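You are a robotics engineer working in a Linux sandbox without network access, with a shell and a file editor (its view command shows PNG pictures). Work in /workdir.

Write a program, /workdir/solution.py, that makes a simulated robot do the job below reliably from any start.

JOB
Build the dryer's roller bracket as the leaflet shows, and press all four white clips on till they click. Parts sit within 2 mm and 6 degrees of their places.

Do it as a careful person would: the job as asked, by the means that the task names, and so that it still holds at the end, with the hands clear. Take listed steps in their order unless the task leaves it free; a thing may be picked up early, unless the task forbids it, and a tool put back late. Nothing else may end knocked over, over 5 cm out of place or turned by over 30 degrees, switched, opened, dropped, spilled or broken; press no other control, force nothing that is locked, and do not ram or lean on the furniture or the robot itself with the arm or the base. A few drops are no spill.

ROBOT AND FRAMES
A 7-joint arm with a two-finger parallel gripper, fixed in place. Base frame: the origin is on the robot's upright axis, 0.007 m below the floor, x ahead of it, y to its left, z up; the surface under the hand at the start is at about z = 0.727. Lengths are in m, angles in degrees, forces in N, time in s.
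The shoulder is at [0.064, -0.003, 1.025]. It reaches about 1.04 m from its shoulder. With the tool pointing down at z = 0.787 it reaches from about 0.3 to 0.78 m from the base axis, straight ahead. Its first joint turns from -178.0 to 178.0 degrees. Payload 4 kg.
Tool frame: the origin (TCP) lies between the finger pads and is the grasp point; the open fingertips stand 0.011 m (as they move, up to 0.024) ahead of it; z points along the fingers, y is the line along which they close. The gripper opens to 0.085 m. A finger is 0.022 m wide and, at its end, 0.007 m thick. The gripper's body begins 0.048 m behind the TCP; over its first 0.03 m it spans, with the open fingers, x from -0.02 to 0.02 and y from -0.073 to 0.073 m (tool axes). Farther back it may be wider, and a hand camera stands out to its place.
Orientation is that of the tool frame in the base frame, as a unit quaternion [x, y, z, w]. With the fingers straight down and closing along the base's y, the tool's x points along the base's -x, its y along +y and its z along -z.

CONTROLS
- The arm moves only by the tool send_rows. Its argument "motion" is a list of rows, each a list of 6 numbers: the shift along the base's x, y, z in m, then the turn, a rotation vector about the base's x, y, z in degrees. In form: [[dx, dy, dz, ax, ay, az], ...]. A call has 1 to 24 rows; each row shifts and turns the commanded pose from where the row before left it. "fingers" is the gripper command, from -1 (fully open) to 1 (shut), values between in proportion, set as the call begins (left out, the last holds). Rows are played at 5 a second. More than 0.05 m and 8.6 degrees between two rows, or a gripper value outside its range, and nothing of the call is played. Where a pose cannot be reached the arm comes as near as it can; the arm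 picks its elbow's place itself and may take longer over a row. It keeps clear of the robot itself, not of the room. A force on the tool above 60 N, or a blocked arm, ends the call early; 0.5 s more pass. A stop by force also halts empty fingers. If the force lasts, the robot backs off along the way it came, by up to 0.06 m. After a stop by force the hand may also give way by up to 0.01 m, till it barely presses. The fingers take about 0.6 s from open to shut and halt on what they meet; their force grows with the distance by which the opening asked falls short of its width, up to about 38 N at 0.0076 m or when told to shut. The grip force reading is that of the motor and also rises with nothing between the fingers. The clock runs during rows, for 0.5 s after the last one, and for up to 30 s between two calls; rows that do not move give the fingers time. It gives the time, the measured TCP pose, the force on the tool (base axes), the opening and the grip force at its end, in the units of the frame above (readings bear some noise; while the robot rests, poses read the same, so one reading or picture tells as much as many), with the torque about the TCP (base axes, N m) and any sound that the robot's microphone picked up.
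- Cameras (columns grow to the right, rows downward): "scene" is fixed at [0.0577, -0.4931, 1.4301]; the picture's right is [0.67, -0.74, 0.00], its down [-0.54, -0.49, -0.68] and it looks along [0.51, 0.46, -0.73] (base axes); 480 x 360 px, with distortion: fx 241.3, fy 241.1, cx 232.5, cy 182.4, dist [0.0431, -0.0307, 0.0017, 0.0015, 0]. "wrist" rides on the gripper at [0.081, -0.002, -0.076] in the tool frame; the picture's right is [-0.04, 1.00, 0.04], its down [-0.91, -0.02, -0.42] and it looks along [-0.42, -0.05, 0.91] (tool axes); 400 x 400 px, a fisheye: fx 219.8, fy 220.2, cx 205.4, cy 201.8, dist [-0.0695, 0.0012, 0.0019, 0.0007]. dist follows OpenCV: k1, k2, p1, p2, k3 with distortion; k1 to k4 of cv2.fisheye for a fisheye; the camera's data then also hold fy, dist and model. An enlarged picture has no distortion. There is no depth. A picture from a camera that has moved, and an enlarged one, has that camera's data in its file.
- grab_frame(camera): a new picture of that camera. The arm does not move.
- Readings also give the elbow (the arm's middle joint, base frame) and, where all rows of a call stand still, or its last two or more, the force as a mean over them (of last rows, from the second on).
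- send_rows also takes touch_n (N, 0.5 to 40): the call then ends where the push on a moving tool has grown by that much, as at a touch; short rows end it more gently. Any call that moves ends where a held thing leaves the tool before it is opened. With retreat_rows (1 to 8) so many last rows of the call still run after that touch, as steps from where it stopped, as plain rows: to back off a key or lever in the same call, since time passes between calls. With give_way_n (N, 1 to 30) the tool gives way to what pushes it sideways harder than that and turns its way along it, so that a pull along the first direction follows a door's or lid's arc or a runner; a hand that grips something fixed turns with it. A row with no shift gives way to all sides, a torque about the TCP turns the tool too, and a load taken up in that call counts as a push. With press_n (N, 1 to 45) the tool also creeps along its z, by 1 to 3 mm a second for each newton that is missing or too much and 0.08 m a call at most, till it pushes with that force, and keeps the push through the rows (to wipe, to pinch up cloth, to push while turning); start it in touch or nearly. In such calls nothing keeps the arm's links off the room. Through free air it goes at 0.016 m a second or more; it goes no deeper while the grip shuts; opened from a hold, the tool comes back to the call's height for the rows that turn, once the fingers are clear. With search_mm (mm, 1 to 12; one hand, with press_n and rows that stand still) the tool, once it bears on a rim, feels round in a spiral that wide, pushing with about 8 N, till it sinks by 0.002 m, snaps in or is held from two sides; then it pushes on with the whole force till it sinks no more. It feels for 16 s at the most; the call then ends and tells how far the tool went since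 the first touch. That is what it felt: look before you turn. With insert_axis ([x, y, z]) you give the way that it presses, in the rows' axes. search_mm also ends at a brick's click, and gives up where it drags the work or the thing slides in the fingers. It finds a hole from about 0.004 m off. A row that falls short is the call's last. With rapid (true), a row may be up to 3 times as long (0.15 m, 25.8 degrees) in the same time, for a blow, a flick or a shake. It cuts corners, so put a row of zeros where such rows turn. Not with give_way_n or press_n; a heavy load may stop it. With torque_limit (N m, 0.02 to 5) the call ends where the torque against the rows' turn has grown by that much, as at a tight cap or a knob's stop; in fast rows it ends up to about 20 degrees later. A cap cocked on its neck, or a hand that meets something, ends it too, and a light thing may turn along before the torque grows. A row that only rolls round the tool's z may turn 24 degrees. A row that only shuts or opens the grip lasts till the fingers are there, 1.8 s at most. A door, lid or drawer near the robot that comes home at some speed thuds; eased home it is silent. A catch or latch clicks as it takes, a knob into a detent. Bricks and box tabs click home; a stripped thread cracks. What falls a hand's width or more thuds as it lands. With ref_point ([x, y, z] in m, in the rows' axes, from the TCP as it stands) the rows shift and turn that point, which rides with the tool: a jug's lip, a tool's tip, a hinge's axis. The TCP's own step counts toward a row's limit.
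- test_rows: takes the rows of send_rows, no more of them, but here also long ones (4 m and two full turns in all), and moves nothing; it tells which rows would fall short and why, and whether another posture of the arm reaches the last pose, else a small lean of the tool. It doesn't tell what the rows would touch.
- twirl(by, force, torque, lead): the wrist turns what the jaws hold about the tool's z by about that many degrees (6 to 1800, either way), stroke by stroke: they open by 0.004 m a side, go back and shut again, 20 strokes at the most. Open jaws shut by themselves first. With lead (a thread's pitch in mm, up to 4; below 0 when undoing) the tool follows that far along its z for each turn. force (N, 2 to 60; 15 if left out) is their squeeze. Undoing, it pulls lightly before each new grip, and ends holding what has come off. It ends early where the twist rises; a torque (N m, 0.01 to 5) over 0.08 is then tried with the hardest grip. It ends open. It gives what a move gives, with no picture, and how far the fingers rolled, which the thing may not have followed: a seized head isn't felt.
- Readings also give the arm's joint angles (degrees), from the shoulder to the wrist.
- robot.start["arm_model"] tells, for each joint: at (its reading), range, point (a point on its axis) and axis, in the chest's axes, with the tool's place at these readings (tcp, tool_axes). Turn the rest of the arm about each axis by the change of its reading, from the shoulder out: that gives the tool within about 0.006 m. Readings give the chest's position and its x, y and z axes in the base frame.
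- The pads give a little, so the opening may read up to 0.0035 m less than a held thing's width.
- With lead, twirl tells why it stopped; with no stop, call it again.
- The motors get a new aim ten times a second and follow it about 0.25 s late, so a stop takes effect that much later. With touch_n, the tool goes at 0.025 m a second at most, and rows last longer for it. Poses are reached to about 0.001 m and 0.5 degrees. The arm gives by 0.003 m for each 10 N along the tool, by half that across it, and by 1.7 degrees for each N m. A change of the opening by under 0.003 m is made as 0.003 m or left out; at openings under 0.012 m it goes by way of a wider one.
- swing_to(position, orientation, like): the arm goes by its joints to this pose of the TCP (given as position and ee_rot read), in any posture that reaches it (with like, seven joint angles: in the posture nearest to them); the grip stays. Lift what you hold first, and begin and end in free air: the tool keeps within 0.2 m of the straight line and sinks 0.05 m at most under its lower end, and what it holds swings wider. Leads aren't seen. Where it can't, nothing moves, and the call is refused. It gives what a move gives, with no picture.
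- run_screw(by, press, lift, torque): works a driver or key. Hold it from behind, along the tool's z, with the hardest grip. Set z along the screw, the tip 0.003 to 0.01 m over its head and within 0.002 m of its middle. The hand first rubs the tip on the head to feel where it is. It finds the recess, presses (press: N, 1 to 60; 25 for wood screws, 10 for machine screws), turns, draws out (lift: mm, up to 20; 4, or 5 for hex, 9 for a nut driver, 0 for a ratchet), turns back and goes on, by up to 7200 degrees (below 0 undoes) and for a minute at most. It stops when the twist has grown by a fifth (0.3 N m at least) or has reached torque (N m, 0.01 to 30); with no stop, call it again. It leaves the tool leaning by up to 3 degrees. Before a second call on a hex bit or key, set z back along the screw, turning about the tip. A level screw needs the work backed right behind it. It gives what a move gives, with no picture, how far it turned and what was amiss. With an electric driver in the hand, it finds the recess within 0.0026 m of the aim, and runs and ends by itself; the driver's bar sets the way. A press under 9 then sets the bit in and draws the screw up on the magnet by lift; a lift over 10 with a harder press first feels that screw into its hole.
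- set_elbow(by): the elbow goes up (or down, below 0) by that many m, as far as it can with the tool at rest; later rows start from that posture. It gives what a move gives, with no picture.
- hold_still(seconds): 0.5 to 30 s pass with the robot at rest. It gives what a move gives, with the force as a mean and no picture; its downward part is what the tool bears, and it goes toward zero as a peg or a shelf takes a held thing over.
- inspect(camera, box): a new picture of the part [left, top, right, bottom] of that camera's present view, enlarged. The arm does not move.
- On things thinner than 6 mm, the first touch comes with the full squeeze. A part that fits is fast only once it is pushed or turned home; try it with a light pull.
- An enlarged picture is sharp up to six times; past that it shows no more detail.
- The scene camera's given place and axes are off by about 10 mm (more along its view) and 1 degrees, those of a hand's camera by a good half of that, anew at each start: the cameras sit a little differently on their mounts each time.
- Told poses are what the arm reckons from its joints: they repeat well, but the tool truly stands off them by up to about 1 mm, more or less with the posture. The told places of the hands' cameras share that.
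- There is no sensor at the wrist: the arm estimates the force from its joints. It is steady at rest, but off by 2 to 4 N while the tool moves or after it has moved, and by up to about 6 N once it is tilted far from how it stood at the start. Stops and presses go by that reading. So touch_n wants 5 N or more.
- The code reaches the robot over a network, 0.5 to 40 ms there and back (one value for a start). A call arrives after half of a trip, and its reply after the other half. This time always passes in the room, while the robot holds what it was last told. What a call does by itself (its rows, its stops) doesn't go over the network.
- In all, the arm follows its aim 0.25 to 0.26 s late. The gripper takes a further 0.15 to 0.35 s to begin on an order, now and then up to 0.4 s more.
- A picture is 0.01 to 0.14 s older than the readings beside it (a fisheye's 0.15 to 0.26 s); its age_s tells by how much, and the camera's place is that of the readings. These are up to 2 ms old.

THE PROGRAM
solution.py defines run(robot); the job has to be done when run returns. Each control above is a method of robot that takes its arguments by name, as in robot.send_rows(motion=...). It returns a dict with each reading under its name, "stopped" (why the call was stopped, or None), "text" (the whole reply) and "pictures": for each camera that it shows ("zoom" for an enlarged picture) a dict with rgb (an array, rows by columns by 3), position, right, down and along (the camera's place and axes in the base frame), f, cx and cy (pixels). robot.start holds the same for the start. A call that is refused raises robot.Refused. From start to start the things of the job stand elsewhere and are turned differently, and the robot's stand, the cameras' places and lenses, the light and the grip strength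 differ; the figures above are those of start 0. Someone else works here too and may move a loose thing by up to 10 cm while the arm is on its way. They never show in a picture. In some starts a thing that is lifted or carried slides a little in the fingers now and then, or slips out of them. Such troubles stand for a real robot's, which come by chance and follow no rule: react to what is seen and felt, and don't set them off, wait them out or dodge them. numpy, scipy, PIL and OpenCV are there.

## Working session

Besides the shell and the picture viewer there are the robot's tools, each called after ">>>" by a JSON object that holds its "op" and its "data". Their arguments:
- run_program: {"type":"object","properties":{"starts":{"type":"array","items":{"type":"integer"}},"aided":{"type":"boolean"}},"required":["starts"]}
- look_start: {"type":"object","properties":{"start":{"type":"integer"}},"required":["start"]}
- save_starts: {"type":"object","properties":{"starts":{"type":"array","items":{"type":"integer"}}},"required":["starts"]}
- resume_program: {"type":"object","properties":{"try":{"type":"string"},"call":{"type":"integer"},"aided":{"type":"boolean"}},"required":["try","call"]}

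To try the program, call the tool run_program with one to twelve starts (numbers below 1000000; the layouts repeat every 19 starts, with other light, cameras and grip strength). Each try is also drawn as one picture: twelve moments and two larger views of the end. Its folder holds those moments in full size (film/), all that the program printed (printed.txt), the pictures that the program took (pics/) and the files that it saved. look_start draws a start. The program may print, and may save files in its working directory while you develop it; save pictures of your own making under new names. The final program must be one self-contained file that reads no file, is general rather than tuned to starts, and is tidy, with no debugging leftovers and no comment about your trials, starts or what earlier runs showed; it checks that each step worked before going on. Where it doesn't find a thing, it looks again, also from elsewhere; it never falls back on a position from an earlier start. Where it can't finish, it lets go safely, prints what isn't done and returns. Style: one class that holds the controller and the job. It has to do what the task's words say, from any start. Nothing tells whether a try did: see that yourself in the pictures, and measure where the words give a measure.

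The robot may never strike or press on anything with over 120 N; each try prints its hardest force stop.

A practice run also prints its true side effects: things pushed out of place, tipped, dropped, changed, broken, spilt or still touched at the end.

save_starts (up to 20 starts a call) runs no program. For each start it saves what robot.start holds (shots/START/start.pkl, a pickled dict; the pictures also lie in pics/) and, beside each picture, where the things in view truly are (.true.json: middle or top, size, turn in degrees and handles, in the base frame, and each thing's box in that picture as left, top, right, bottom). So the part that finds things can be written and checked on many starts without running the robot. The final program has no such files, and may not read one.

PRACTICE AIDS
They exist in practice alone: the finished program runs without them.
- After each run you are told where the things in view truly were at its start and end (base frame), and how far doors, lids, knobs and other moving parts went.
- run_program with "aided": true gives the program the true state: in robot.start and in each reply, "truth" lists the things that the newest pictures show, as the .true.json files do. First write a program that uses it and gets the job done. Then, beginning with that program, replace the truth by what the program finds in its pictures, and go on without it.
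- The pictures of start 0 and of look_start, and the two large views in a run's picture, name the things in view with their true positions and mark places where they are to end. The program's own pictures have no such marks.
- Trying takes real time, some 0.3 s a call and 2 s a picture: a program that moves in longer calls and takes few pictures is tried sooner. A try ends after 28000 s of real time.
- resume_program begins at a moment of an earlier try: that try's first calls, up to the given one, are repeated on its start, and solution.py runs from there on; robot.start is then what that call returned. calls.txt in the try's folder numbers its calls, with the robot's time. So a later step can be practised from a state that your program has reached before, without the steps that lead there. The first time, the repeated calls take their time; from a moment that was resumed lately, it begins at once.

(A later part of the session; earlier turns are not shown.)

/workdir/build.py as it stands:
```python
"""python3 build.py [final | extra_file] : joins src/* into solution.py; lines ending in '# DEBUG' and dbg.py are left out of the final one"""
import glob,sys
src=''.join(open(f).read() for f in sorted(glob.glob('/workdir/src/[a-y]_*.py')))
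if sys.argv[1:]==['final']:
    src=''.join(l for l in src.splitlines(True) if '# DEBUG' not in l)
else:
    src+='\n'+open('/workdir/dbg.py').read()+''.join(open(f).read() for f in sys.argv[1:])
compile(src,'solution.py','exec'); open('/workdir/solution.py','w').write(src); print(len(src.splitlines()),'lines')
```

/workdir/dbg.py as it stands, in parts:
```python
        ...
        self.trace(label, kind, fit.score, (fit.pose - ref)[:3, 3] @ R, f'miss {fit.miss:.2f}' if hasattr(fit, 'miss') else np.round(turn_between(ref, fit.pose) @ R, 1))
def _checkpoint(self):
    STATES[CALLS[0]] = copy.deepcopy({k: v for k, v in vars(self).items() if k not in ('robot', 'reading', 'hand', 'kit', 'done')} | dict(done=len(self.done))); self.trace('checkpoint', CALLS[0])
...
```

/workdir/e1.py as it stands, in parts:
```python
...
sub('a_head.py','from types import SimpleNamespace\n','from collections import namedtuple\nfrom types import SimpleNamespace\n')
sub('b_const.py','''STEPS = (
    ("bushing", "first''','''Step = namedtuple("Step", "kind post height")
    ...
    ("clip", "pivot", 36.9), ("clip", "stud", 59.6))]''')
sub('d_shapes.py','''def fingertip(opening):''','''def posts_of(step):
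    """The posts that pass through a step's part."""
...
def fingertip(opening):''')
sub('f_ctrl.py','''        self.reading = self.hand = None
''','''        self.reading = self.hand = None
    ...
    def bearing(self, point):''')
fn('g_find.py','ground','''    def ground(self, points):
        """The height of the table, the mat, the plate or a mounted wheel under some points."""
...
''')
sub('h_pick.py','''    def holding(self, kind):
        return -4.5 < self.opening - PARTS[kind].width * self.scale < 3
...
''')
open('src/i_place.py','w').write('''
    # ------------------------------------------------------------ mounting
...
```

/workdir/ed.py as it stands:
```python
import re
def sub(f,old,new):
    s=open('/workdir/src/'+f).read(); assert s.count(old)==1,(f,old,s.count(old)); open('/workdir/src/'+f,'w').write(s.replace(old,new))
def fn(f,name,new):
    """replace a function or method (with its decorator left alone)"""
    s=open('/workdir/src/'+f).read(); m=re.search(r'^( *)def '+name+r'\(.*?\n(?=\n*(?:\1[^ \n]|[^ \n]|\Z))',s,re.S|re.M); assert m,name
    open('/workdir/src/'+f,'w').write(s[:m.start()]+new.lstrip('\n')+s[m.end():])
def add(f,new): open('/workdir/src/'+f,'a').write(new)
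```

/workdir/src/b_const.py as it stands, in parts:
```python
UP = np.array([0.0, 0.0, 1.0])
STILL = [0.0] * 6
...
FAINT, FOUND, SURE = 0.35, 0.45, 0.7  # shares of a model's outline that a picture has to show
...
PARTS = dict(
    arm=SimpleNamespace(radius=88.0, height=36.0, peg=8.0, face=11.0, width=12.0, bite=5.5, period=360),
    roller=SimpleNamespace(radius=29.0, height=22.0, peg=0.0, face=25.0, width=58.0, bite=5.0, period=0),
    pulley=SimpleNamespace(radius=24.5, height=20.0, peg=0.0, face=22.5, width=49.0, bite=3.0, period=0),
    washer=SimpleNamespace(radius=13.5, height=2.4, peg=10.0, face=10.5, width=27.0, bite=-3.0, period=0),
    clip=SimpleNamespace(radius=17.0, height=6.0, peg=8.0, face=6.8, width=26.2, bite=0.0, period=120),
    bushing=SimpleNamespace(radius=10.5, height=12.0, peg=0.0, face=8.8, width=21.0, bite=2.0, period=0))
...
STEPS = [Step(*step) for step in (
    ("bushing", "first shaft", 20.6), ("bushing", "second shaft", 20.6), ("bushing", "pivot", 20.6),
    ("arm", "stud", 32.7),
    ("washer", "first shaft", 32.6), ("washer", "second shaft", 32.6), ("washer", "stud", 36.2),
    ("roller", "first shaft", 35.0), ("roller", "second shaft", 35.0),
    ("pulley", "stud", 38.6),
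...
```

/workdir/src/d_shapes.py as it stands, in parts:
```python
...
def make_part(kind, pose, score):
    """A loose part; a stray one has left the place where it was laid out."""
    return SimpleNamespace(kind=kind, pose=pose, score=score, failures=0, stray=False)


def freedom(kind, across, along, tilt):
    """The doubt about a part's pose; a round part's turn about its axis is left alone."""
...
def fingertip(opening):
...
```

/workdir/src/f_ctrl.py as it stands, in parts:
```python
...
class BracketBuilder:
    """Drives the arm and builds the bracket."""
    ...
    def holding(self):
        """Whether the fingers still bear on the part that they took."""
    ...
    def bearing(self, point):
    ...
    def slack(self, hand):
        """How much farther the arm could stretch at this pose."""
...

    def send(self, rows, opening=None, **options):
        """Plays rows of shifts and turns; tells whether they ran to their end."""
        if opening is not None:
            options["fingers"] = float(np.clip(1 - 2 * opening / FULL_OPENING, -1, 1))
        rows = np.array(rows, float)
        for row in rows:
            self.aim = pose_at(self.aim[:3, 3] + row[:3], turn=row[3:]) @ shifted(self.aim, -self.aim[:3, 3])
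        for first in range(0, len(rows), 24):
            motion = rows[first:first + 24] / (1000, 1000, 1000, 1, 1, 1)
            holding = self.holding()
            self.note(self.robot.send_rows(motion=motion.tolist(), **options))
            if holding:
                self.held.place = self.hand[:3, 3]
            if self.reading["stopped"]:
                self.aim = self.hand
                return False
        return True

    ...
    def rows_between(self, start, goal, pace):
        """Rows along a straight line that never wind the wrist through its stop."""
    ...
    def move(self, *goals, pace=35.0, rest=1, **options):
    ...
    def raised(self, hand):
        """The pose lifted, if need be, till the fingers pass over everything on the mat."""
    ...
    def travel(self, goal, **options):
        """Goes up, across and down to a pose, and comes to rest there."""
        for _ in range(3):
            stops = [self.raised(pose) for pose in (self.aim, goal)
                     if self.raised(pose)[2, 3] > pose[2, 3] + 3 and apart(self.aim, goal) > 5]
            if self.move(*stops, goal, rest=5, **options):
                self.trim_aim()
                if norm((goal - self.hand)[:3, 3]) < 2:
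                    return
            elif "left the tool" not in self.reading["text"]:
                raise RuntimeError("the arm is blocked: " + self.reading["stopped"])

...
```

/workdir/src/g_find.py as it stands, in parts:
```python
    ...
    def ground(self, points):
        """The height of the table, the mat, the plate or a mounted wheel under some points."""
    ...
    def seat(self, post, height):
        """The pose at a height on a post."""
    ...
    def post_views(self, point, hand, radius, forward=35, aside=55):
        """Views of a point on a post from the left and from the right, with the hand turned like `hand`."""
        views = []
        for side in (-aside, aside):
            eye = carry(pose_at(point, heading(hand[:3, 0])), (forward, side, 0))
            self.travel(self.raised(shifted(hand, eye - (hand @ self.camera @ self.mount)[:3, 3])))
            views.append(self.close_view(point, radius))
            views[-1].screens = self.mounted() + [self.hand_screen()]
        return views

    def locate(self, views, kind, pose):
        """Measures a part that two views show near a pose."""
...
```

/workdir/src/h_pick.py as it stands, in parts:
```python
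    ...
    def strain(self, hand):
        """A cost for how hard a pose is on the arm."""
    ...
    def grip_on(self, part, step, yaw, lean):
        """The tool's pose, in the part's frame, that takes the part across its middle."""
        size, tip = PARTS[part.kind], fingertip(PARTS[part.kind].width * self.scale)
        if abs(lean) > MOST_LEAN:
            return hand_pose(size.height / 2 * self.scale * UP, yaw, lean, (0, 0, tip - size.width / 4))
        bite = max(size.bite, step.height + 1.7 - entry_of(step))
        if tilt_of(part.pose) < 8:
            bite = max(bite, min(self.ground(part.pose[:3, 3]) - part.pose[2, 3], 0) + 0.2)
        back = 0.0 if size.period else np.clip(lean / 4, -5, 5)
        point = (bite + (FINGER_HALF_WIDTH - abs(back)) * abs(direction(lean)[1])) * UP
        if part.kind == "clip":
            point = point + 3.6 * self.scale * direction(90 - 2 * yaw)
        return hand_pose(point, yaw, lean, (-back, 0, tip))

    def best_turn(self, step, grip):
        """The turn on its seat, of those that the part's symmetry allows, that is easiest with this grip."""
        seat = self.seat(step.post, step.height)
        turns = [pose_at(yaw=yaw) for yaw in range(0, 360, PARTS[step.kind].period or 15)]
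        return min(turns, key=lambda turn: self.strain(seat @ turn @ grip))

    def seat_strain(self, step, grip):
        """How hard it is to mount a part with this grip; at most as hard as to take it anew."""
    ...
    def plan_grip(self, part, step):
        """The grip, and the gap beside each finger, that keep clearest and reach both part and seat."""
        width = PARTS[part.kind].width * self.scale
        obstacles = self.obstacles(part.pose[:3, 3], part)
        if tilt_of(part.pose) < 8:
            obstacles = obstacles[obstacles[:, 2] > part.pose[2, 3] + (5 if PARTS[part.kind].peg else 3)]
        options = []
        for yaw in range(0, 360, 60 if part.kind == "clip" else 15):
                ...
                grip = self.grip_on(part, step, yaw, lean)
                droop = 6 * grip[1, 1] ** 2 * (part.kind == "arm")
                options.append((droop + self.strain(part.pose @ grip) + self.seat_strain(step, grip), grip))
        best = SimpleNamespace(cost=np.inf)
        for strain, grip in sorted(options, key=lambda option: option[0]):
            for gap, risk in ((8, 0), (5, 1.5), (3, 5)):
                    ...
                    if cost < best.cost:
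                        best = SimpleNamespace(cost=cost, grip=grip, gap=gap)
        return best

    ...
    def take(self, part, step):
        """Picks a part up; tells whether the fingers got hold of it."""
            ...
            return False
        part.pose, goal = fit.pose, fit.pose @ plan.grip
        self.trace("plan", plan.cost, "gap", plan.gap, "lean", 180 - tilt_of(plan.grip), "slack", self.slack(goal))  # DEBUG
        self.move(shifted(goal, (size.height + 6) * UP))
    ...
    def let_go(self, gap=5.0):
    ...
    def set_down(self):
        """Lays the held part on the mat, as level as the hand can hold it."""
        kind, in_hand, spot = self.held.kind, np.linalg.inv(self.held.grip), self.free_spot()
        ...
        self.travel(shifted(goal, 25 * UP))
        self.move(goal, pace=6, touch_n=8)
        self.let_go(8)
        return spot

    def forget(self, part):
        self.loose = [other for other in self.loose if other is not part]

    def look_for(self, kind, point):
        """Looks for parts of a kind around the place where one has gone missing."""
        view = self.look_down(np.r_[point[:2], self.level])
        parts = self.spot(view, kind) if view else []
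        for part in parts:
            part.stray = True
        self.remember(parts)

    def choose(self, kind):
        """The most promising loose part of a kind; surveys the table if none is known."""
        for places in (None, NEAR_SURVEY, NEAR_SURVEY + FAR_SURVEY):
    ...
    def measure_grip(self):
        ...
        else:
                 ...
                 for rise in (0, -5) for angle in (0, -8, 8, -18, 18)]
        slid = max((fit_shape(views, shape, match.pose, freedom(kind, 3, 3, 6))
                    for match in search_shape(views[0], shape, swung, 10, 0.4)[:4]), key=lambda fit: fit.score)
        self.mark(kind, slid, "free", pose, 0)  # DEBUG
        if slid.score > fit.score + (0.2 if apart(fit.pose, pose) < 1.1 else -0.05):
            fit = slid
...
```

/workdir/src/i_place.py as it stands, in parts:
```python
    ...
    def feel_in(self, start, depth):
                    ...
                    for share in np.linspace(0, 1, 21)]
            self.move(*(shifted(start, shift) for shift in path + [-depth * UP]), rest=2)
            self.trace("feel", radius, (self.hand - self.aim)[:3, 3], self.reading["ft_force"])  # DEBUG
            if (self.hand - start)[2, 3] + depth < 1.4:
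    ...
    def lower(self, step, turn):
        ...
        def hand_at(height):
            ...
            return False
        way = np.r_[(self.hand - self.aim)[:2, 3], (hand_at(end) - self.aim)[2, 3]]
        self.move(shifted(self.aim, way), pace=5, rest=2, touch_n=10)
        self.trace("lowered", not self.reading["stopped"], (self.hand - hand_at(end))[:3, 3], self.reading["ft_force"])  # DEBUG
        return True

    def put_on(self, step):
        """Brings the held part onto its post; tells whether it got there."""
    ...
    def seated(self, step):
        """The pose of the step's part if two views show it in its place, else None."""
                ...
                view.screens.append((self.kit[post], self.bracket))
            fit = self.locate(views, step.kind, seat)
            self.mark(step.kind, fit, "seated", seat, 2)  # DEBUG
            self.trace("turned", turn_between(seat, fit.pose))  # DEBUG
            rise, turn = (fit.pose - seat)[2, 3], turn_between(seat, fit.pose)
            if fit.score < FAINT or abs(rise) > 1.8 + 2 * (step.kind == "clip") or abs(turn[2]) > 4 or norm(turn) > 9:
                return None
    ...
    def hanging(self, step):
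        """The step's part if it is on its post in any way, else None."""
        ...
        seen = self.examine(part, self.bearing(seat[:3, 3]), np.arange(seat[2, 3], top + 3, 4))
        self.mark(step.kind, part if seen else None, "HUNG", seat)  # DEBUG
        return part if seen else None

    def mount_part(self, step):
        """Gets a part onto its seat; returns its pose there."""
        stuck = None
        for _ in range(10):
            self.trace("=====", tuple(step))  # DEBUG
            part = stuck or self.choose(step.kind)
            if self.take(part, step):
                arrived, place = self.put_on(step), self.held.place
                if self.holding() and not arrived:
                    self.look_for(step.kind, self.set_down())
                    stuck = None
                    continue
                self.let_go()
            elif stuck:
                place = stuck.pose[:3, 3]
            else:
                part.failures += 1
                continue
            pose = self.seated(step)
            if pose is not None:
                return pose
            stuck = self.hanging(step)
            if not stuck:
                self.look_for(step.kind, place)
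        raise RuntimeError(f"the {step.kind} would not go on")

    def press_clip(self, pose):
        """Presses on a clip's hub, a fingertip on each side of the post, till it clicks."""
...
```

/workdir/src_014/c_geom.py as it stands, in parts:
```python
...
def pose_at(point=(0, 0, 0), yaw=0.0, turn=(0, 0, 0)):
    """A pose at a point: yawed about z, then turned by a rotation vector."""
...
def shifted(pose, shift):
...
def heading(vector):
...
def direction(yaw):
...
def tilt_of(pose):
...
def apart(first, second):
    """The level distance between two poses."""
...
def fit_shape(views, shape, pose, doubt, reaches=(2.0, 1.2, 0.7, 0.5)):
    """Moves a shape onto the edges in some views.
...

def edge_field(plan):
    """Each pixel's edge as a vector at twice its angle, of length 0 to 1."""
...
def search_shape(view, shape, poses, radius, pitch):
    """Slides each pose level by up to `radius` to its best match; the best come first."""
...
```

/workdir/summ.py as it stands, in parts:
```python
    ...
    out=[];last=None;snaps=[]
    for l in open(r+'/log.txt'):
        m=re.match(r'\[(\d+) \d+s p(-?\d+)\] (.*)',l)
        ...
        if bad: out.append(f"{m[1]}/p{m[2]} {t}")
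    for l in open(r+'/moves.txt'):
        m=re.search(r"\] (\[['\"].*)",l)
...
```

```bash
cd /workdir && cat > lg.py <<'EOF'
"""lg.py RUN from to [m]: log lines (and moves) between two calls"""
import sys,re,glob
r=glob.glob('runs/'+sys.argv[1])[0]; a,b=int(sys.argv[2]),int(sys.argv[3]); out=[]
for l in open(r+'/log.txt'):
    m=re.match(r'\[(\d+) \d+s (p-?\d+)\] (.*)',l)
    if m and a<=int(m[1])<=b and not m[3].startswith(('turned','checkpoint')): out.append((int(m[1])+.5,f'{m[1]}{m[2]} {m[3]}'))
if len(sys.argv)>4:
    for l in open(r+'/moves.txt'):
        n=int(l.split()[0])
        if a<=n<=b: out.append((n,'   '+re.sub(r' \[[-\d ]+\] ',' ',l.strip())))
for _,l in sorted(out,key=lambda x:x[0]): print(re.sub(r'\[ ','[',re.sub(r'(?<=\S) +',' ',l))[:190])
EOF
cat > pv.py <<'EOF'
"""pv.py cols size RUN:idx,idx ... : raw pictures by log index"""
import sys,glob,cv2,numpy as np
from dev import grid
ims=[]
for a in sys.argv[3:]:
    r,ix=a.split(':'); fs=sorted(f for f in glob.glob(glob.glob('runs/'+r)[0]+'/pics/*.png') if '/000_' not in f)
    for i in eval('['+ix+']'):
        im=cv2.resize(cv2.imread(fs[i]),(int(sys.argv[2]),)*2,interpolation=cv2.INTER_AREA); cv2.putText(im,f'{r[-3:]}:{i}',(3,14),0,.5,(0,0,255),1); ims.append(im)
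c=int(sys.argv[1]); ims+=[ims[0]*0]*(-len(ims)%c); cv2.imwrite('v/m.png',np.vstack([np.hstack(ims[k:k+c]) for k in range(0,len(ims),c)]))
EOF
python3 lg.py 015_start11 300 356; echo; python3 lg.py 015_start7 58 62;python3 lg.py 015_start7 63 66 m; python3 lg.py 015_start7 75 80 m; python3 lg.py 015_start7 110 137; echo; python3 lg.py 015_start2 480 530; ls runs/015_start2/pics | sed -n 3,12p | tr '\n' ' '; python3 pv.py 6 260 015_start11:92,93,94,95,106,108 015_start7:24,25,27,30,39,40 015_start2:141,142,143,144,147,153
```

```text
304p92 post stud 0.86 [0.49 0.3 0.74] miss 0.10
311p94 seated pulley 0.08 [-0.52 0.31 2.64] miss 0.40
313p95 examine pulley 0.48 [706.52 134.94 804.68] tilt 90.07
313p95 HUNG pulley 0.48 [7.1 20.1 32.95] [92. -43.8 -82.5]
313p95 ===== ('pulley', 'stud', 38.6)
315p96 examine pulley 0.45 [717.09 118.94 777.76] tilt 94.66
318p97 hover pulley 0.13 [0.2 1.58 4.83] miss 0.24
322p99 seated pulley 0.11 [-0.21 -0.75 3.11] miss 0.02
325p100 examine pulley 0.55 [712.22 108.35 777.81] tilt 84.83
325p100 HUNG pulley 0.55 [7.95 -7.06 6.08] [87.2 -40.7 -85.3]
325p100 ===== ('pulley', 'stud', 38.6)
327p101 examine pulley NONE
333p104 seated pulley 0.12 [0.01 -0.29 2.69] miss 0.12
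335p105 examine pulley NONE
335p105 HUNG pulley NONE
337p106 ===== ('pulley', 'stud', 38.6)

62p24 post first shaft 0.83 [0.3 0.46 -0.14] miss 0.18
   63 travel<put_on<mount_part 8 [23.21 -56.66 -7.24] [720.2 243.1 844.6] F [0.3, -0.8, -3.3] op 9.1 0.1 [20 51 0 69 3 40 -6]
   64 let_go<mount_part<assemble<b 3 [0. 0. 0.] {'fingers': 0.29637759349028214} [720.1 243.1 844.6] F [0.5, -0.6, -2.9] op 30.4 0.0 [20 51 0 69 3 40 -6]
   65 withdraw<let_go<mount_part 2 [0. 0. 7.21] [720.4 242.9 852. ] F [-0.3, 0.8, -3.6] op 30.4 0.0 [20 50 0 69 3 41 -6]
   66 travel<post_views<seated 7 [8.04 -48.27 0. ] [728.3 194.5 852. ] F [-1.0, -0.2, -3.3] op 30.4 0.1 [15 49 -2 71 2 40 -1]
75p29 examine bushing 0.99 [665.47 482.36 737.76] tilt 0.29
   76 travel<take<mount_part 16 [61.34 36.88 -49.5 ] {'fingers': 0.29637759349028214} [665.8 479.1 799.9] F [-1.5, 0.0, -1.4] op 30.4 0.1 [28 74 -21 26 3 70 58]
77p30 hover bushing 0.91 [-0.05 -0.17 -0.26] miss 0.25
77p30 plan 77.96 gap 5 lean 20.0 slack 23.26
   78 take<mount_part<assemble 2 [-0.01 -0.06 -16.23] [665.4 479.1 783.7] F [-0.3, 0.5, -2.8] op 30.4 0.1 [28 75 -21 27 3 68 58]
   79 settle<take<mount_part 4 [0. 0. -18.] {'touch_n': 8} [665.9 480.8 768.8] F [-0.7, 2.5, 0.2] op 30.4 0.3 [28 76 -21 28 3 66 58]
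   80 withdraw<take<mount_part 6 [0. 0. 86.31] [665.3 479.2 852.4] F [0.8, -0.1, -1.6] op 30.4 0.0 [28 72 -20 21 3 76 57]
80p30 ===== ('bushing', 'first shaft', 20.6)
112p39 seated bushing 0.92 [-0.3 0.63 0.29] miss 0.21
112p39 ===== ('bushing', 'second shaft', 20.6)
114p40 examine bushing 1.0 [502.66 358.81 726.87] tilt 0.2
116p41 hover bushing 0.93 [0.03 -0.02 -0.85] miss 0.01
116p41 plan 0.35 gap 8 lean 5.0 slack 191.83
119p41 closed -0.4 37.9
125p43 post second shaft 0.83 [0.11 -0.07 0.09] miss 0.12
127p44 held bushing 0.79 [-1.04 0.13 0.01] [0. 0. 0.]
127p44 free bushing 0.89 [0.28 -0.12 1.46] [0.3 -1.8 -0. ]
130p44 feel 1.0 [-0.27 0.17 0.93] [-1.3, 2.5, -2.1]
131p44 lowered False [-0.57 0.07 33.2 ] [-1.1, 1.3, -2.1]
137p46 seated bushing 0.9 [-0.4 0.13 1.34] miss 0.34
137p46 ===== ('bushing', 'pivot', 20.6)

484p141 post pivot 0.9 [0.27 -0.07 0.54] miss 0.07
491p143 seated clip 0.17 [0.11 -0.12 1.4 ] miss 0.22
493p144 examine clip NONE
493p144 HUNG clip NONE
495p145 ===== ('clip', 'pivot', 36.9)
497p146 examine clip 0.77 [552.89 313.1 726.63] tilt 0.2
499p147 hover clip 0.77 [-0. 0.03 -0.89] miss 0.02
499p147 plan 39.17 gap 8 lean 20.0 slack 51.47
502p147 closed -9.91 0.8
504p147 ===== ('clip', 'pivot', 36.9)
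506p148 examine clip 0.77 [554.44 311.04 726.72] tilt 0.08
508p149 hover clip 0.77 [0.01 0.07 -0.2 ] miss 0.12
508p149 plan 5.61 gap 8 lean 10.0 slack 114.19
511p149 closed -0.41 36.2
517p151 post pivot 0.88 [-0.15 0. -0.05] miss 0.21
519p152 held clip 0.65 [-0.2 0.12 -0. ] [0. -0. -2.7]
519p152 free clip 0.68 [-1. 0.14 -0.68] [-0.8 -0.2 -2.2]
523p152 feel 1.0 [0. 0. 0.] [2.0, 0.6, 1.1]
524p152 feel 2.0 [-1.15 0.62 0.53] [-0.7, 4.3, 3.2]
525p152 lowered True [-1.05 0.52 4.84] [-2.3, 2.7, 8.6]
000_wrist.json 000_wrist.png 005_wrist.json 005_wrist.png 009_wrist.json 009_wrist.png 011_zoom.json 011_zoom.png 014_zoom.json 014_zoom.png 
```

View /workdir/v/m.png

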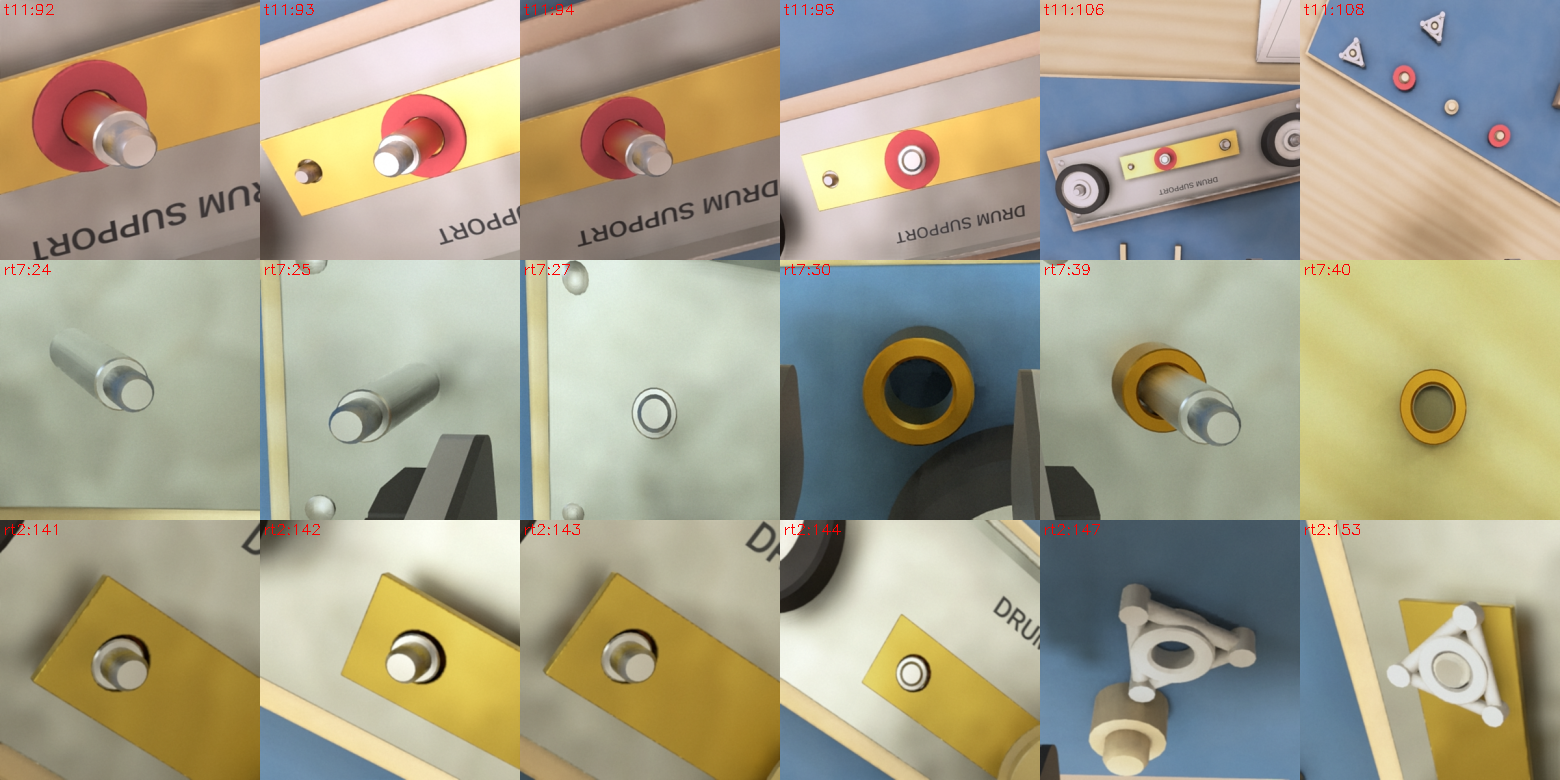

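```bash
cd /workdir && python3 lg.py 015_start2 518 552 m | grep -v "post_views" | cut -c1-170; grep -n "turned" runs/015_start2/log.txt | tail -4; python3 lg.py 015_start2 477 481 m;  python3 pv.py 6 260 015_start2:148,149,152,154,155,156
```

```text
   518 travel<put_on<mount_part 9 [77.83 40.24 -31.01] [668.1 185.7 808.2] F [-0.2, 1.1, 2.1] op 24.3 35.8 [18 62 -6 48 14 77 47]
519p152 held clip 0.65 [-0.2 0.12 -0. ] [0. -0. -2.7]
519p152 free clip 0.68 [-1. 0.14 -0.68] [-0.8 -0.2 -2.2]
   520 lower<put_on<mount_part 2 [0.12 0.22 -8.42] [668.2 185.9 799.9] F [0.2, 1.2, 1.4] op 24.3 35.6 [18 63 -7 49 15 75 49]
   521 settle<lower<put_on 3 [0. 0. -3.77] {'touch_n': 8} [668.7 186.1 796.6] F [0.4, 1.4, 1.3] op 24.3 36.3 [18 63 -7 49 15 75 49]
   522 settle<lower<put_on 4 [-0.08 -0.16 -0.13] [668.2 185.4 795.9] F [1.8, 0.8, 1.2] op 24.3 35.5 [18 63 -7 49 15 74 49]
   523 feel_in<lower<put_on 24 [0. -0. -4.5] [668.3 185.4 796.1] F [2.0, 0.6, 1.1] op 14.8 0.0 ['stopped in row 3: the held thing left the tool; the commanded pose is now
523p152 feel 1.0 [0. 0. 0.] [2.0, 0.6, 1.1]
   524 feel_in<lower<put_on 24 [0.15 0.18 -4.43] [667.3 186.2 792.2] F [-0.7, 4.3, 3.2] op 14.8 0.9 [18 63 -7 50 15 74 49]
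524p152 feel 2.0 [-1.15 0.62 0.53] [-0.7, 4.3, 3.2]
   525 lower<put_on<mount_part 3 [-1.15 0.62 -4.61] {'touch_n': 10} [667.4 186.1 791.9] F [-2.3, 2.7, 8.6] op 14.8 1.4 [18 63 -7 50 15 74 49]
525p152 lowered True [-1.05 0.52 4.84] [-2.3, 2.7, 8.6]
   526 let_go<mount_part<mount_clip 3 [0. 0. 0.] {'fingers': 0.1833064360797988} [666.9 185.8 792.1] F [0.3, 1.7, 0.9] op 35.0 0.0 [18 63 -7 50 15 74 49]
   527 withdraw<let_go<mount_part 4 [0. 0. 52.31] [667.2 186. 839.6] F [1.2, 0.7, 0.5] op 35.0 0.1 [18 60 -7 47 14 79 50]
531p154 seated clip 0.35 [-0.03 -0.21 1.67] miss 0.03
   532 travel<press_clip<mount_clip 15 [72.04 41.02 -34.48] {'fingers': 0.7411764705882353} [663.6 182.5 804.5] F [3.1, 1.0, 1.2] op 10.6 0.1 [18 56 2 60 -2 63 2]
   533 settle<press_clip<mount_clip 3 [0.16 -0.11 -9.92] [663.6 182.5 794.9] F [2.3, 1.1, 1.1] op 10.6 0.0 [18 57 2 61 -2 62 2]
   534 settle<press_clip<mount_clip 4 [0.16 -0.11 -0.04] [664. 182.4 794.7] F [2.0, 1.1, 0.8] op 10.6 0.0 [17 57 2 61 -2 62 2]
   535 press_clip<mount_clip<assemb 3 [0. 0. -3.] [664.3 182.3 792.2] F [1.5, 0.9, 2.6] op 10.6 0.0 [17 57 2 61 -2 62 2]
535p154 press [0.15 0.17 -2.58] [1.5, 0.9, 2.6] None
   536 press_clip<mount_clip<assemb 3 [0. 0. -3.] [664.4 182.4 792.1] F [-0.4, 0.2, 7.2] op 10.6 0.0 [17 58 2 61 -2 62 2]
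536p154 press [0.25 0.27 -2.68] [-0.4, 0.2, 7.2] None
   537 press_clip<mount_clip<assemb 3 [-0.07 0.03 -3. ] [664.4 182.6 792. ] F [-1.7, 0.0, 10.2] op 10.6 0.0 [17 58 2 61 -2 62 2]
537p154 press [0.25 0.47 -2.78] [-1.7, 0.0, 10.2] None
   538 press_clip<mount_clip<assemb 3 [-0.28 0. -3. ] [664.4 182.8 792. ] F [-2.3, 0.0, 13.9] op 10.6 0.0 [17 57 2 61 -2 61 2]
538p154 press [0.25 0.67 -2.78] [-2.3, 0.0, 13.9] None
   539 press_clip<mount_clip<assemb 3 [-0.38 0. -3. ] [664.5 182.8 791.9] F [-4.1, -0.6, 18.3] op 10.6 0.0 [17 57 2 61 -2 61 2]
539p154 press [0.35 0.67 -2.88] [-4.1, -0.6, 18.3] None
   540 press_clip<mount_clip<assemb 3 [-0.68 -0.1 -3. ] [664.5 182.8 791.8] F [-4.9, -0.6, 22.2] op 10.6 0.0 [17 57 2 61 -2 61 2]
540p154 press [0.35 0.67 -2.98] [-4.9, -0.6, 22.2] None
   541 press_clip<mount_clip<assemb 3 [-0.82 -0.1 -3. ] [664.4 182.8 791.8] F [-5.1, -0.8, 25.9] op 10.6 1.1 [17 57 2 62 -2 61 2]
541p154 press [0.25 0.67 -2.98] [-5.1, -0.8, 25.9] None
   542 press_clip<mount_clip<assemb 3 [-0.85 -0.13 -3. ] [664.5 182.9 792. ] F [-6.4, -1.9, 29.9] op 11.0 0.7 [18 57 2 62 -2 60 2]
542p154 press [0.35 0.77 -2.78] [-6.4, -1.9, 29.9] None
   543 press_clip<mount_clip<assemb 3 [-1.07 -0.32 -3. ] [664.5 183. 791.9] F [-5.1, -1.5, 33.5] op 11.0 1.8 [18 57 2 62 -2 60 2]
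543p154 press [0.35 0.87 -2.88] [-5.1, -1.5, 33.5] None
   544 press_clip<mount_clip<assemb 3 [-0.85 -0.25 -3. ] [663.9 182.8 790.8] F [-5.4, -1.7, 36.2] op 11.0 1.4 ['heard: snap']
544p154 press [-0.25 0.67 -3.98] [-5.4, -1.7, 36.2] snap
   545 press_clip<mount_clip<assemb 7 [5. 0.87 30. ] [663.3 182.4 794.1] F [1.6, 0.7, -0.4] op 10.6 0.0 [18 57 2 61 -2 62 1]
   546 press_clip<mount_clip<assemb 2 [0. 0. 0.] {'fingers': 0.5294117647058824} [663.3 182.4 794.1] F [1.5, 0.9, -0.7] op 19.8 0.1 [18 57 2 61 -2 62 1]
   547 withdraw<press_clip<mount_cl 4 [0. 0. 43.05] [664.1 182.3 837.8] F [1.5, 2.0, -0.7] op 19.8 0.0 [18 54 2 59 -2 67 1]
551p156 seated clip 0.3 [0.15 0.03 -0.65] miss 0.09
551p156 UNSURE Step(kind='clip', post='pivot', height=36.9)
551p156 ===== ('clip', 'stud', 59.6)
   552 travel<examine<take 11 [-134.01 157.66 -0.02] [469. 383.4 838.2] F [2.0, 0.7, 1.0] op 19.8 0.0 [39 46 -7 78 6 57 6]
249:[531 845s p154] turned [0.   0.   0.21]
261:[551 871s p156] turned [0.   0.   0.22]
275:[576 909s p163] turned [0.   0.   0.85]
286:[597 936s p165] turned [0.   0.   1.37]
   477 take<mount_part<mount_clip<a 4 [0. 0. 0.] {'fingers': 0.6538946713739164} [587.9 384.8 758.3] F [1.5, 0.3, 1.2] op 24.7 38.9 [36 63 -1 55 1 62 -4]
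477p139 closed -0.01 38.9
   478 take<mount_part<mount_clip 3 [0. 0. 12.] [587.9 384.7 769.8] F [1.3, -0.8, -1.6] op 24.7 38.4 [36 62 -1 54 1 63 -4]
   479 withdraw<take<mount_part 5 [0. 0. 68.17] [588.4 384.8 838.3] F [1.1, 1.0, -0.5] op 24.7 38.6 [36 58 -1 51 1 71 -4]
   480 travel<post_views<measure_po 13 [42.49 -261.64 0.02] [599.7 318.1 838.9] F [1.7, 0.6, 2.0] op 14.4 0.1 ['heard: thud', 'stopped in row 3: the held thing left the tool; the commanded p
   481 travel<post_views<measure_po 11 [30.93 -195.33 -1.05] [630.7 121.8 837. ] F [-0.1, 0.0, 0.0] op 14.4 0.1 [13 48 2 73 -2 60 2]
```

View /workdir/v/m.png

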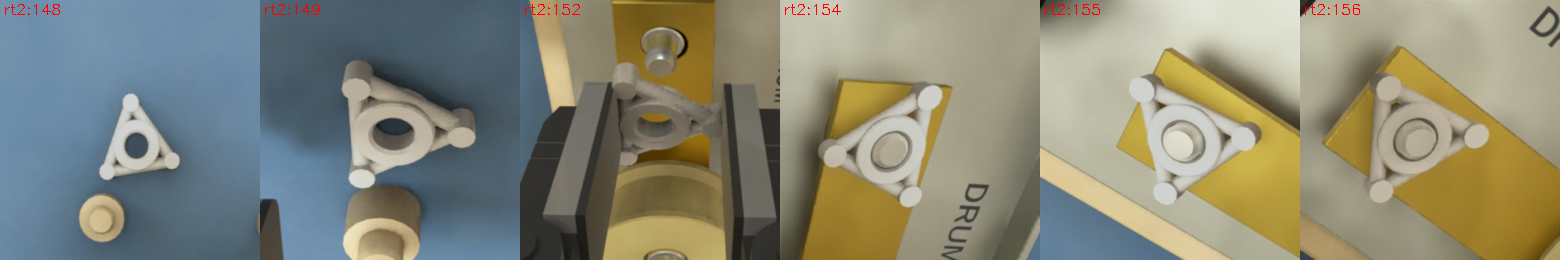

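```bash
cd /workdir && grep "^425 " runs/015_start9/moves.txt | cut -c1-330; grep "^424 " runs/015_start9/moves.txt | cut -c1-200; python3 lg.py 015_start2 150 168; cat > e2.py <<'EOF'
from ed import *
sub('b_const.py','width=26.2, bite=0.0','width=26.2, bite=-1.5')
sub('f_ctrl.py','''    def send(self, rows''','''    def within_reach(self, hand):
        """The pose, drawn toward the robot if the arm would have to stretch for it."""
        return shifted(hand, min(self.slack(hand) - 20, 0) * direction(self.bearing(hand[:3, 3])))

    def send(self, rows''')
sub('g_find.py','self.travel(self.raised(shifted(hand, eye - (hand @ self.camera @ self.mount)[:3, 3])))','self.travel(self.within_reach(self.raised(shifted(hand, eye - (hand @ self.camera @ self.mount)[:3, 3]))))')
sub('h_pick.py','''            bite = max(bite, min(self.ground(part.pose[:3, 3]) - part.pose[2, 3], 0) + 0.2)''','''            bite = max(bite, min(self.ground(part.pose[:3, 3]) - part.pose[2, 3], 0) - 0.6)''')
sub('h_pick.py','''                droop = 6 * grip[1, 1] ** 2 * (part.kind == "arm")
                options.append((droop + self.strain(part.pose @ grip) + self.seat_strain(step, grip), grip))
''','''                strain = self.strain(part.pose @ grip) + self.seat_strain(step, grip)
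                options.append((strain + self.weakness(part.kind, grip), grip))
''')
sub('h_pick.py','''    def best_turn(''','''    def weakness(self, kind, grip):
        """A cost for a grip in which the arm would droop, or that would only nip a thin part."""
        if kind == "arm":
            return 6 * grip[1, 1] ** 2
        edge = grip[2, 3] + (fingertip(PARTS[kind].width * self.scale) + grip[:2, 2] @ grip[:2, 3]) / grip[2, 2]
        return 3 * max(edge + 2 - PARTS[kind].height / 2, 0) ** 2

    def best_turn(''')
sub('h_pick.py','''        if slid.score > fit.score + (0.2 if apart(fit.pose, pose) < 1.1 else -0.05):''','''        if slid.score > fit.score + 0.3 * (1 - min(apart(fit.pose, pose), 1.1) ** 2):''')
sub('i_place.py','''            self.move(*(shifted(start, shift) for shift in path + [-depth * UP]), rest=2)
''','''            if not self.move(*(shifted(start, shift) for shift in path + [-depth * UP]), rest=2):
                break
''')
sub('i_place.py','''        way = np.r_[(self.hand - self.aim)[:2, 3], (hand_at(end) - self.aim)[2, 3]]
        self.move(shifted(self.aim, way), pace=5, rest=2, touch_n=10)
        self.trace("lowered", not self.reading["stopped"], (self.hand - hand_at(end))[:3, 3], self.reading["ft_force"])  # DEBUG
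''','''        for _ in range(3):
            way = np.r_[(self.hand - self.aim)[:2, 3], (hand_at(end) - self.aim)[2, 3]]
            arrived = self.move(shifted(self.aim, way), pace=5, rest=2, touch_n=10)
            self.trace("lowered", arrived, (self.hand - hand_at(end))[:3, 3], self.reading["ft_force"])  # DEBUG
            if arrived or (self.hand - hand_at(end))[2, 3] < 3 or not self.holding():
                break
''')
sub('i_place.py','''            fit = self.locate(views, step.kind, seat)
''','''            turns = [seat @ pose_at(yaw=yaw) for yaw in (range(-60, 60, 6) if step.kind == "clip" else [0])]
            fit = self.locate(views, step.kind, search_shape(views[0], self.kit[step.kind], turns, 2, 0.3)[0].pose)
''')
sub('i_place.py','if fit.score < FAINT or abs(rise)','if fit.score < FAINT or abs(rise - 0.4)')
sub('i_place.py','''        self.mark(step.kind, part if seen else None, "HUNG", seat)  # DEBUG
        return part if seen else None''','''        self.mark(step.kind, part if seen else None, "HUNG", seat)  # DEBUG
        return part if seen and tilt_of(part.pose) < 50 else None''')
fn('i_place.py','mount_part','''    def mount_part(self, step):
        """Gets a part onto its seat; returns its pose there."""
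        stuck = None
        for _ in range(12):
            self.trace("=====", tuple(step))  # DEBUG
            part = stuck or self.choose(step.kind)
            if self.take(part, step):
                if not self.put_on(step) and self.holding():
                    self.set_down()
                place = self.held.place
                self.let_go()
            elif stuck:
                place = stuck.pose[:3, 3]
            else:
                part.failures += 1
                self.make_room(part)
                continue
            stuck = None
            if apart(pose_at(place), self.seat(step.post, step.height)) < 30:
                pose = self.seated(step)
                if pose is not None:
                    return pose
                stuck = self.hanging(step)
            if not stuck:
                self.look_for(step.kind, place)
        raise RuntimeError(f"the {step.kind} would not go on")
''')
sub('h_pick.py','''        self.move(goal, pace=6, touch_n=8)
        self.let_go(8)
        return spot
''','''        self.move(goal, pace=6, touch_n=8)

    def make_room(self, part):
        """Moves a loose wheel or bushing aside if it keeps the fingers from a part."""
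        if not any(other is part for other in self.loose) or part.crowding < 8:
            return
        for other in self.loose:
            gap = apart(other.pose, part.pose) - PARTS[other.kind].radius - PARTS[part.kind].width / 2
            if other is not part and not PARTS[other.kind].peg and gap < 18:
                self.trace("MAKEROOM", other.kind)  # DEBUG
                if self.take(other, next(step for step in STEPS if step.kind == other.kind)):
                    self.set_down()
                    place = self.held.place
                    self.let_go()
                    self.look_for(other.kind, place)
                return
''')
sub('h_pick.py','''"""Lays the held part on the mat, as level''','''"""Lowers the held part onto the mat, as level''')
sub('d_shapes.py','failures=0, stray=False','failures=0, crowding=0.0, stray=False')
sub('h_pick.py','SimpleNamespace(cost=cost, grip=grip, gap=gap)','SimpleNamespace(cost=cost, crowding=cost - strain, grip=grip, gap=gap)')
sub('h_pick.py','part.pose, goal = fit.pose, fit.pose @ plan.grip','part.pose, part.crowding, goal = fit.pose, plan.crowding, fit.pose @ plan.grip')
sub('h_pick.py','self.trace("plan", plan.cost, "gap"','self.trace("plan", plan.cost, plan.crowding, "gap"')
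EOF
python3 e2.py && cat > x_drop.py <<'EOF'

_put_on = BracketBuilder.put_on
DROPPED = set()
def _dropping(self, step):
    if step in DROPPED or not self.holding(): return _put_on(self, step)
    DROPPED.add(step)
    rng = np.random.default_rng(int(self.hand[0, 3] * 1000))
    goal = self.raised(self.seat(step.post, step.height) @ self.best_turn(step, self.held.grip) @ self.held.grip)
    goal = shifted(goal, -45 * direction(heading(goal[:3, 0])) - 55 * direction(heading(goal[:3, 0]) + 90))
    rows = self.rows_between(self.aim, goal, 35); k = int(rng.uniform(0, 1) * max(len(rows) - 2, 1))
    if k: self.send(rows[:k])
    w = PARTS[step.kind].width * self.scale
    self.send((rows[k:k + 4] + [STILL] * 4)[:4], opening=w + 8)
    self.send([STILL] * 2, opening=max(w - 10, 0))
    self.trace('TESTDROP', step.kind, self.hand[:3, 3])
    return False
BracketBuilder.put_on = _dropping
EOF
python3 build.py x_drop.py
```

```text
425 travel<post_views<seated 6 [ 1.17 -1.75  0.25]  [ 358.6 -662.5  843.6] F [0.4, 1.7, 0.5] op 34.3 0.0 [-66  79   3   2  -3  98  63] ['out of reach, approached as far as the arm can: row 1 (row 1: joint 4 at its end (1 is at the shoulder); short by 0.004 m and 1.0 degrees)']
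424 travel<post_views<seated 8 [-50.23 -56.25   0.  ]  [ 358.6 -662.6  843.7] F [0.3, 1.7, 0.4] op 34.3 0.1 [-66  79   3   2  -3  98  63] 
150p51 post pivot 0.81 [-0.06 -0. 0.84] miss 0.36
153p53 held arm 0.59 [0.29 -0.38 -0.01] [-0.8 2.7 0.2]
153p53 free arm 0.79 [-0.74 0.15 -1.43] [-0.1 1.8 -0.1]
158p53 feel 1.0 [0.77 0.43 3.23] [0.9, 1.2, 6.2]
159p53 feel 2.0 [-0.13 -0.57 2.43] [1.8, 1.5, 5.7]
164p55 post stop pin 0.7 [-0.05 0.02 -0.62] miss 0.18
168p57 post pivot 0.83 [0.09 -0.19 0.51] miss 0.44
1429 lines
```

```bash
cd /workdir && cat > e3.py <<'EOF'
from ed import *
sub('h_pick.py','''        slid = max((fit_shape(views, shape, match.pose, freedom(kind, 3, 3, 6))
                    for match in search_shape(views[0], shape, swung, 10, 0.4)[:4]), key=lambda fit: fit.score)
''','''        guesses = [pose] + [match.pose for match in search_shape(views[0], shape, swung, 10, 0.4)[:4]]
        slid = max((fit_shape(views, shape, guess, freedom(kind, 3, 3, 6)) for guess in guesses), key=score_of)
''')
sub('h_pick.py','0.3 * (1 - min(apart','0.3 * (kind != "arm") * (1 - min(apart')
sub('c_geom.py','''def edge_field(plan):''','''def score_of(fit):
    return fit.score


def edge_field(plan):''')
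import re,glob
for f in glob.glob('src/*.py'):
    s=open(f).read(); open(f,'w').write(s.replace('key=lambda fit: fit.score','key=score_of'))
EOF
python3 e3.py && python3 build.py x_drop.py
```

```text
1433 lines
```

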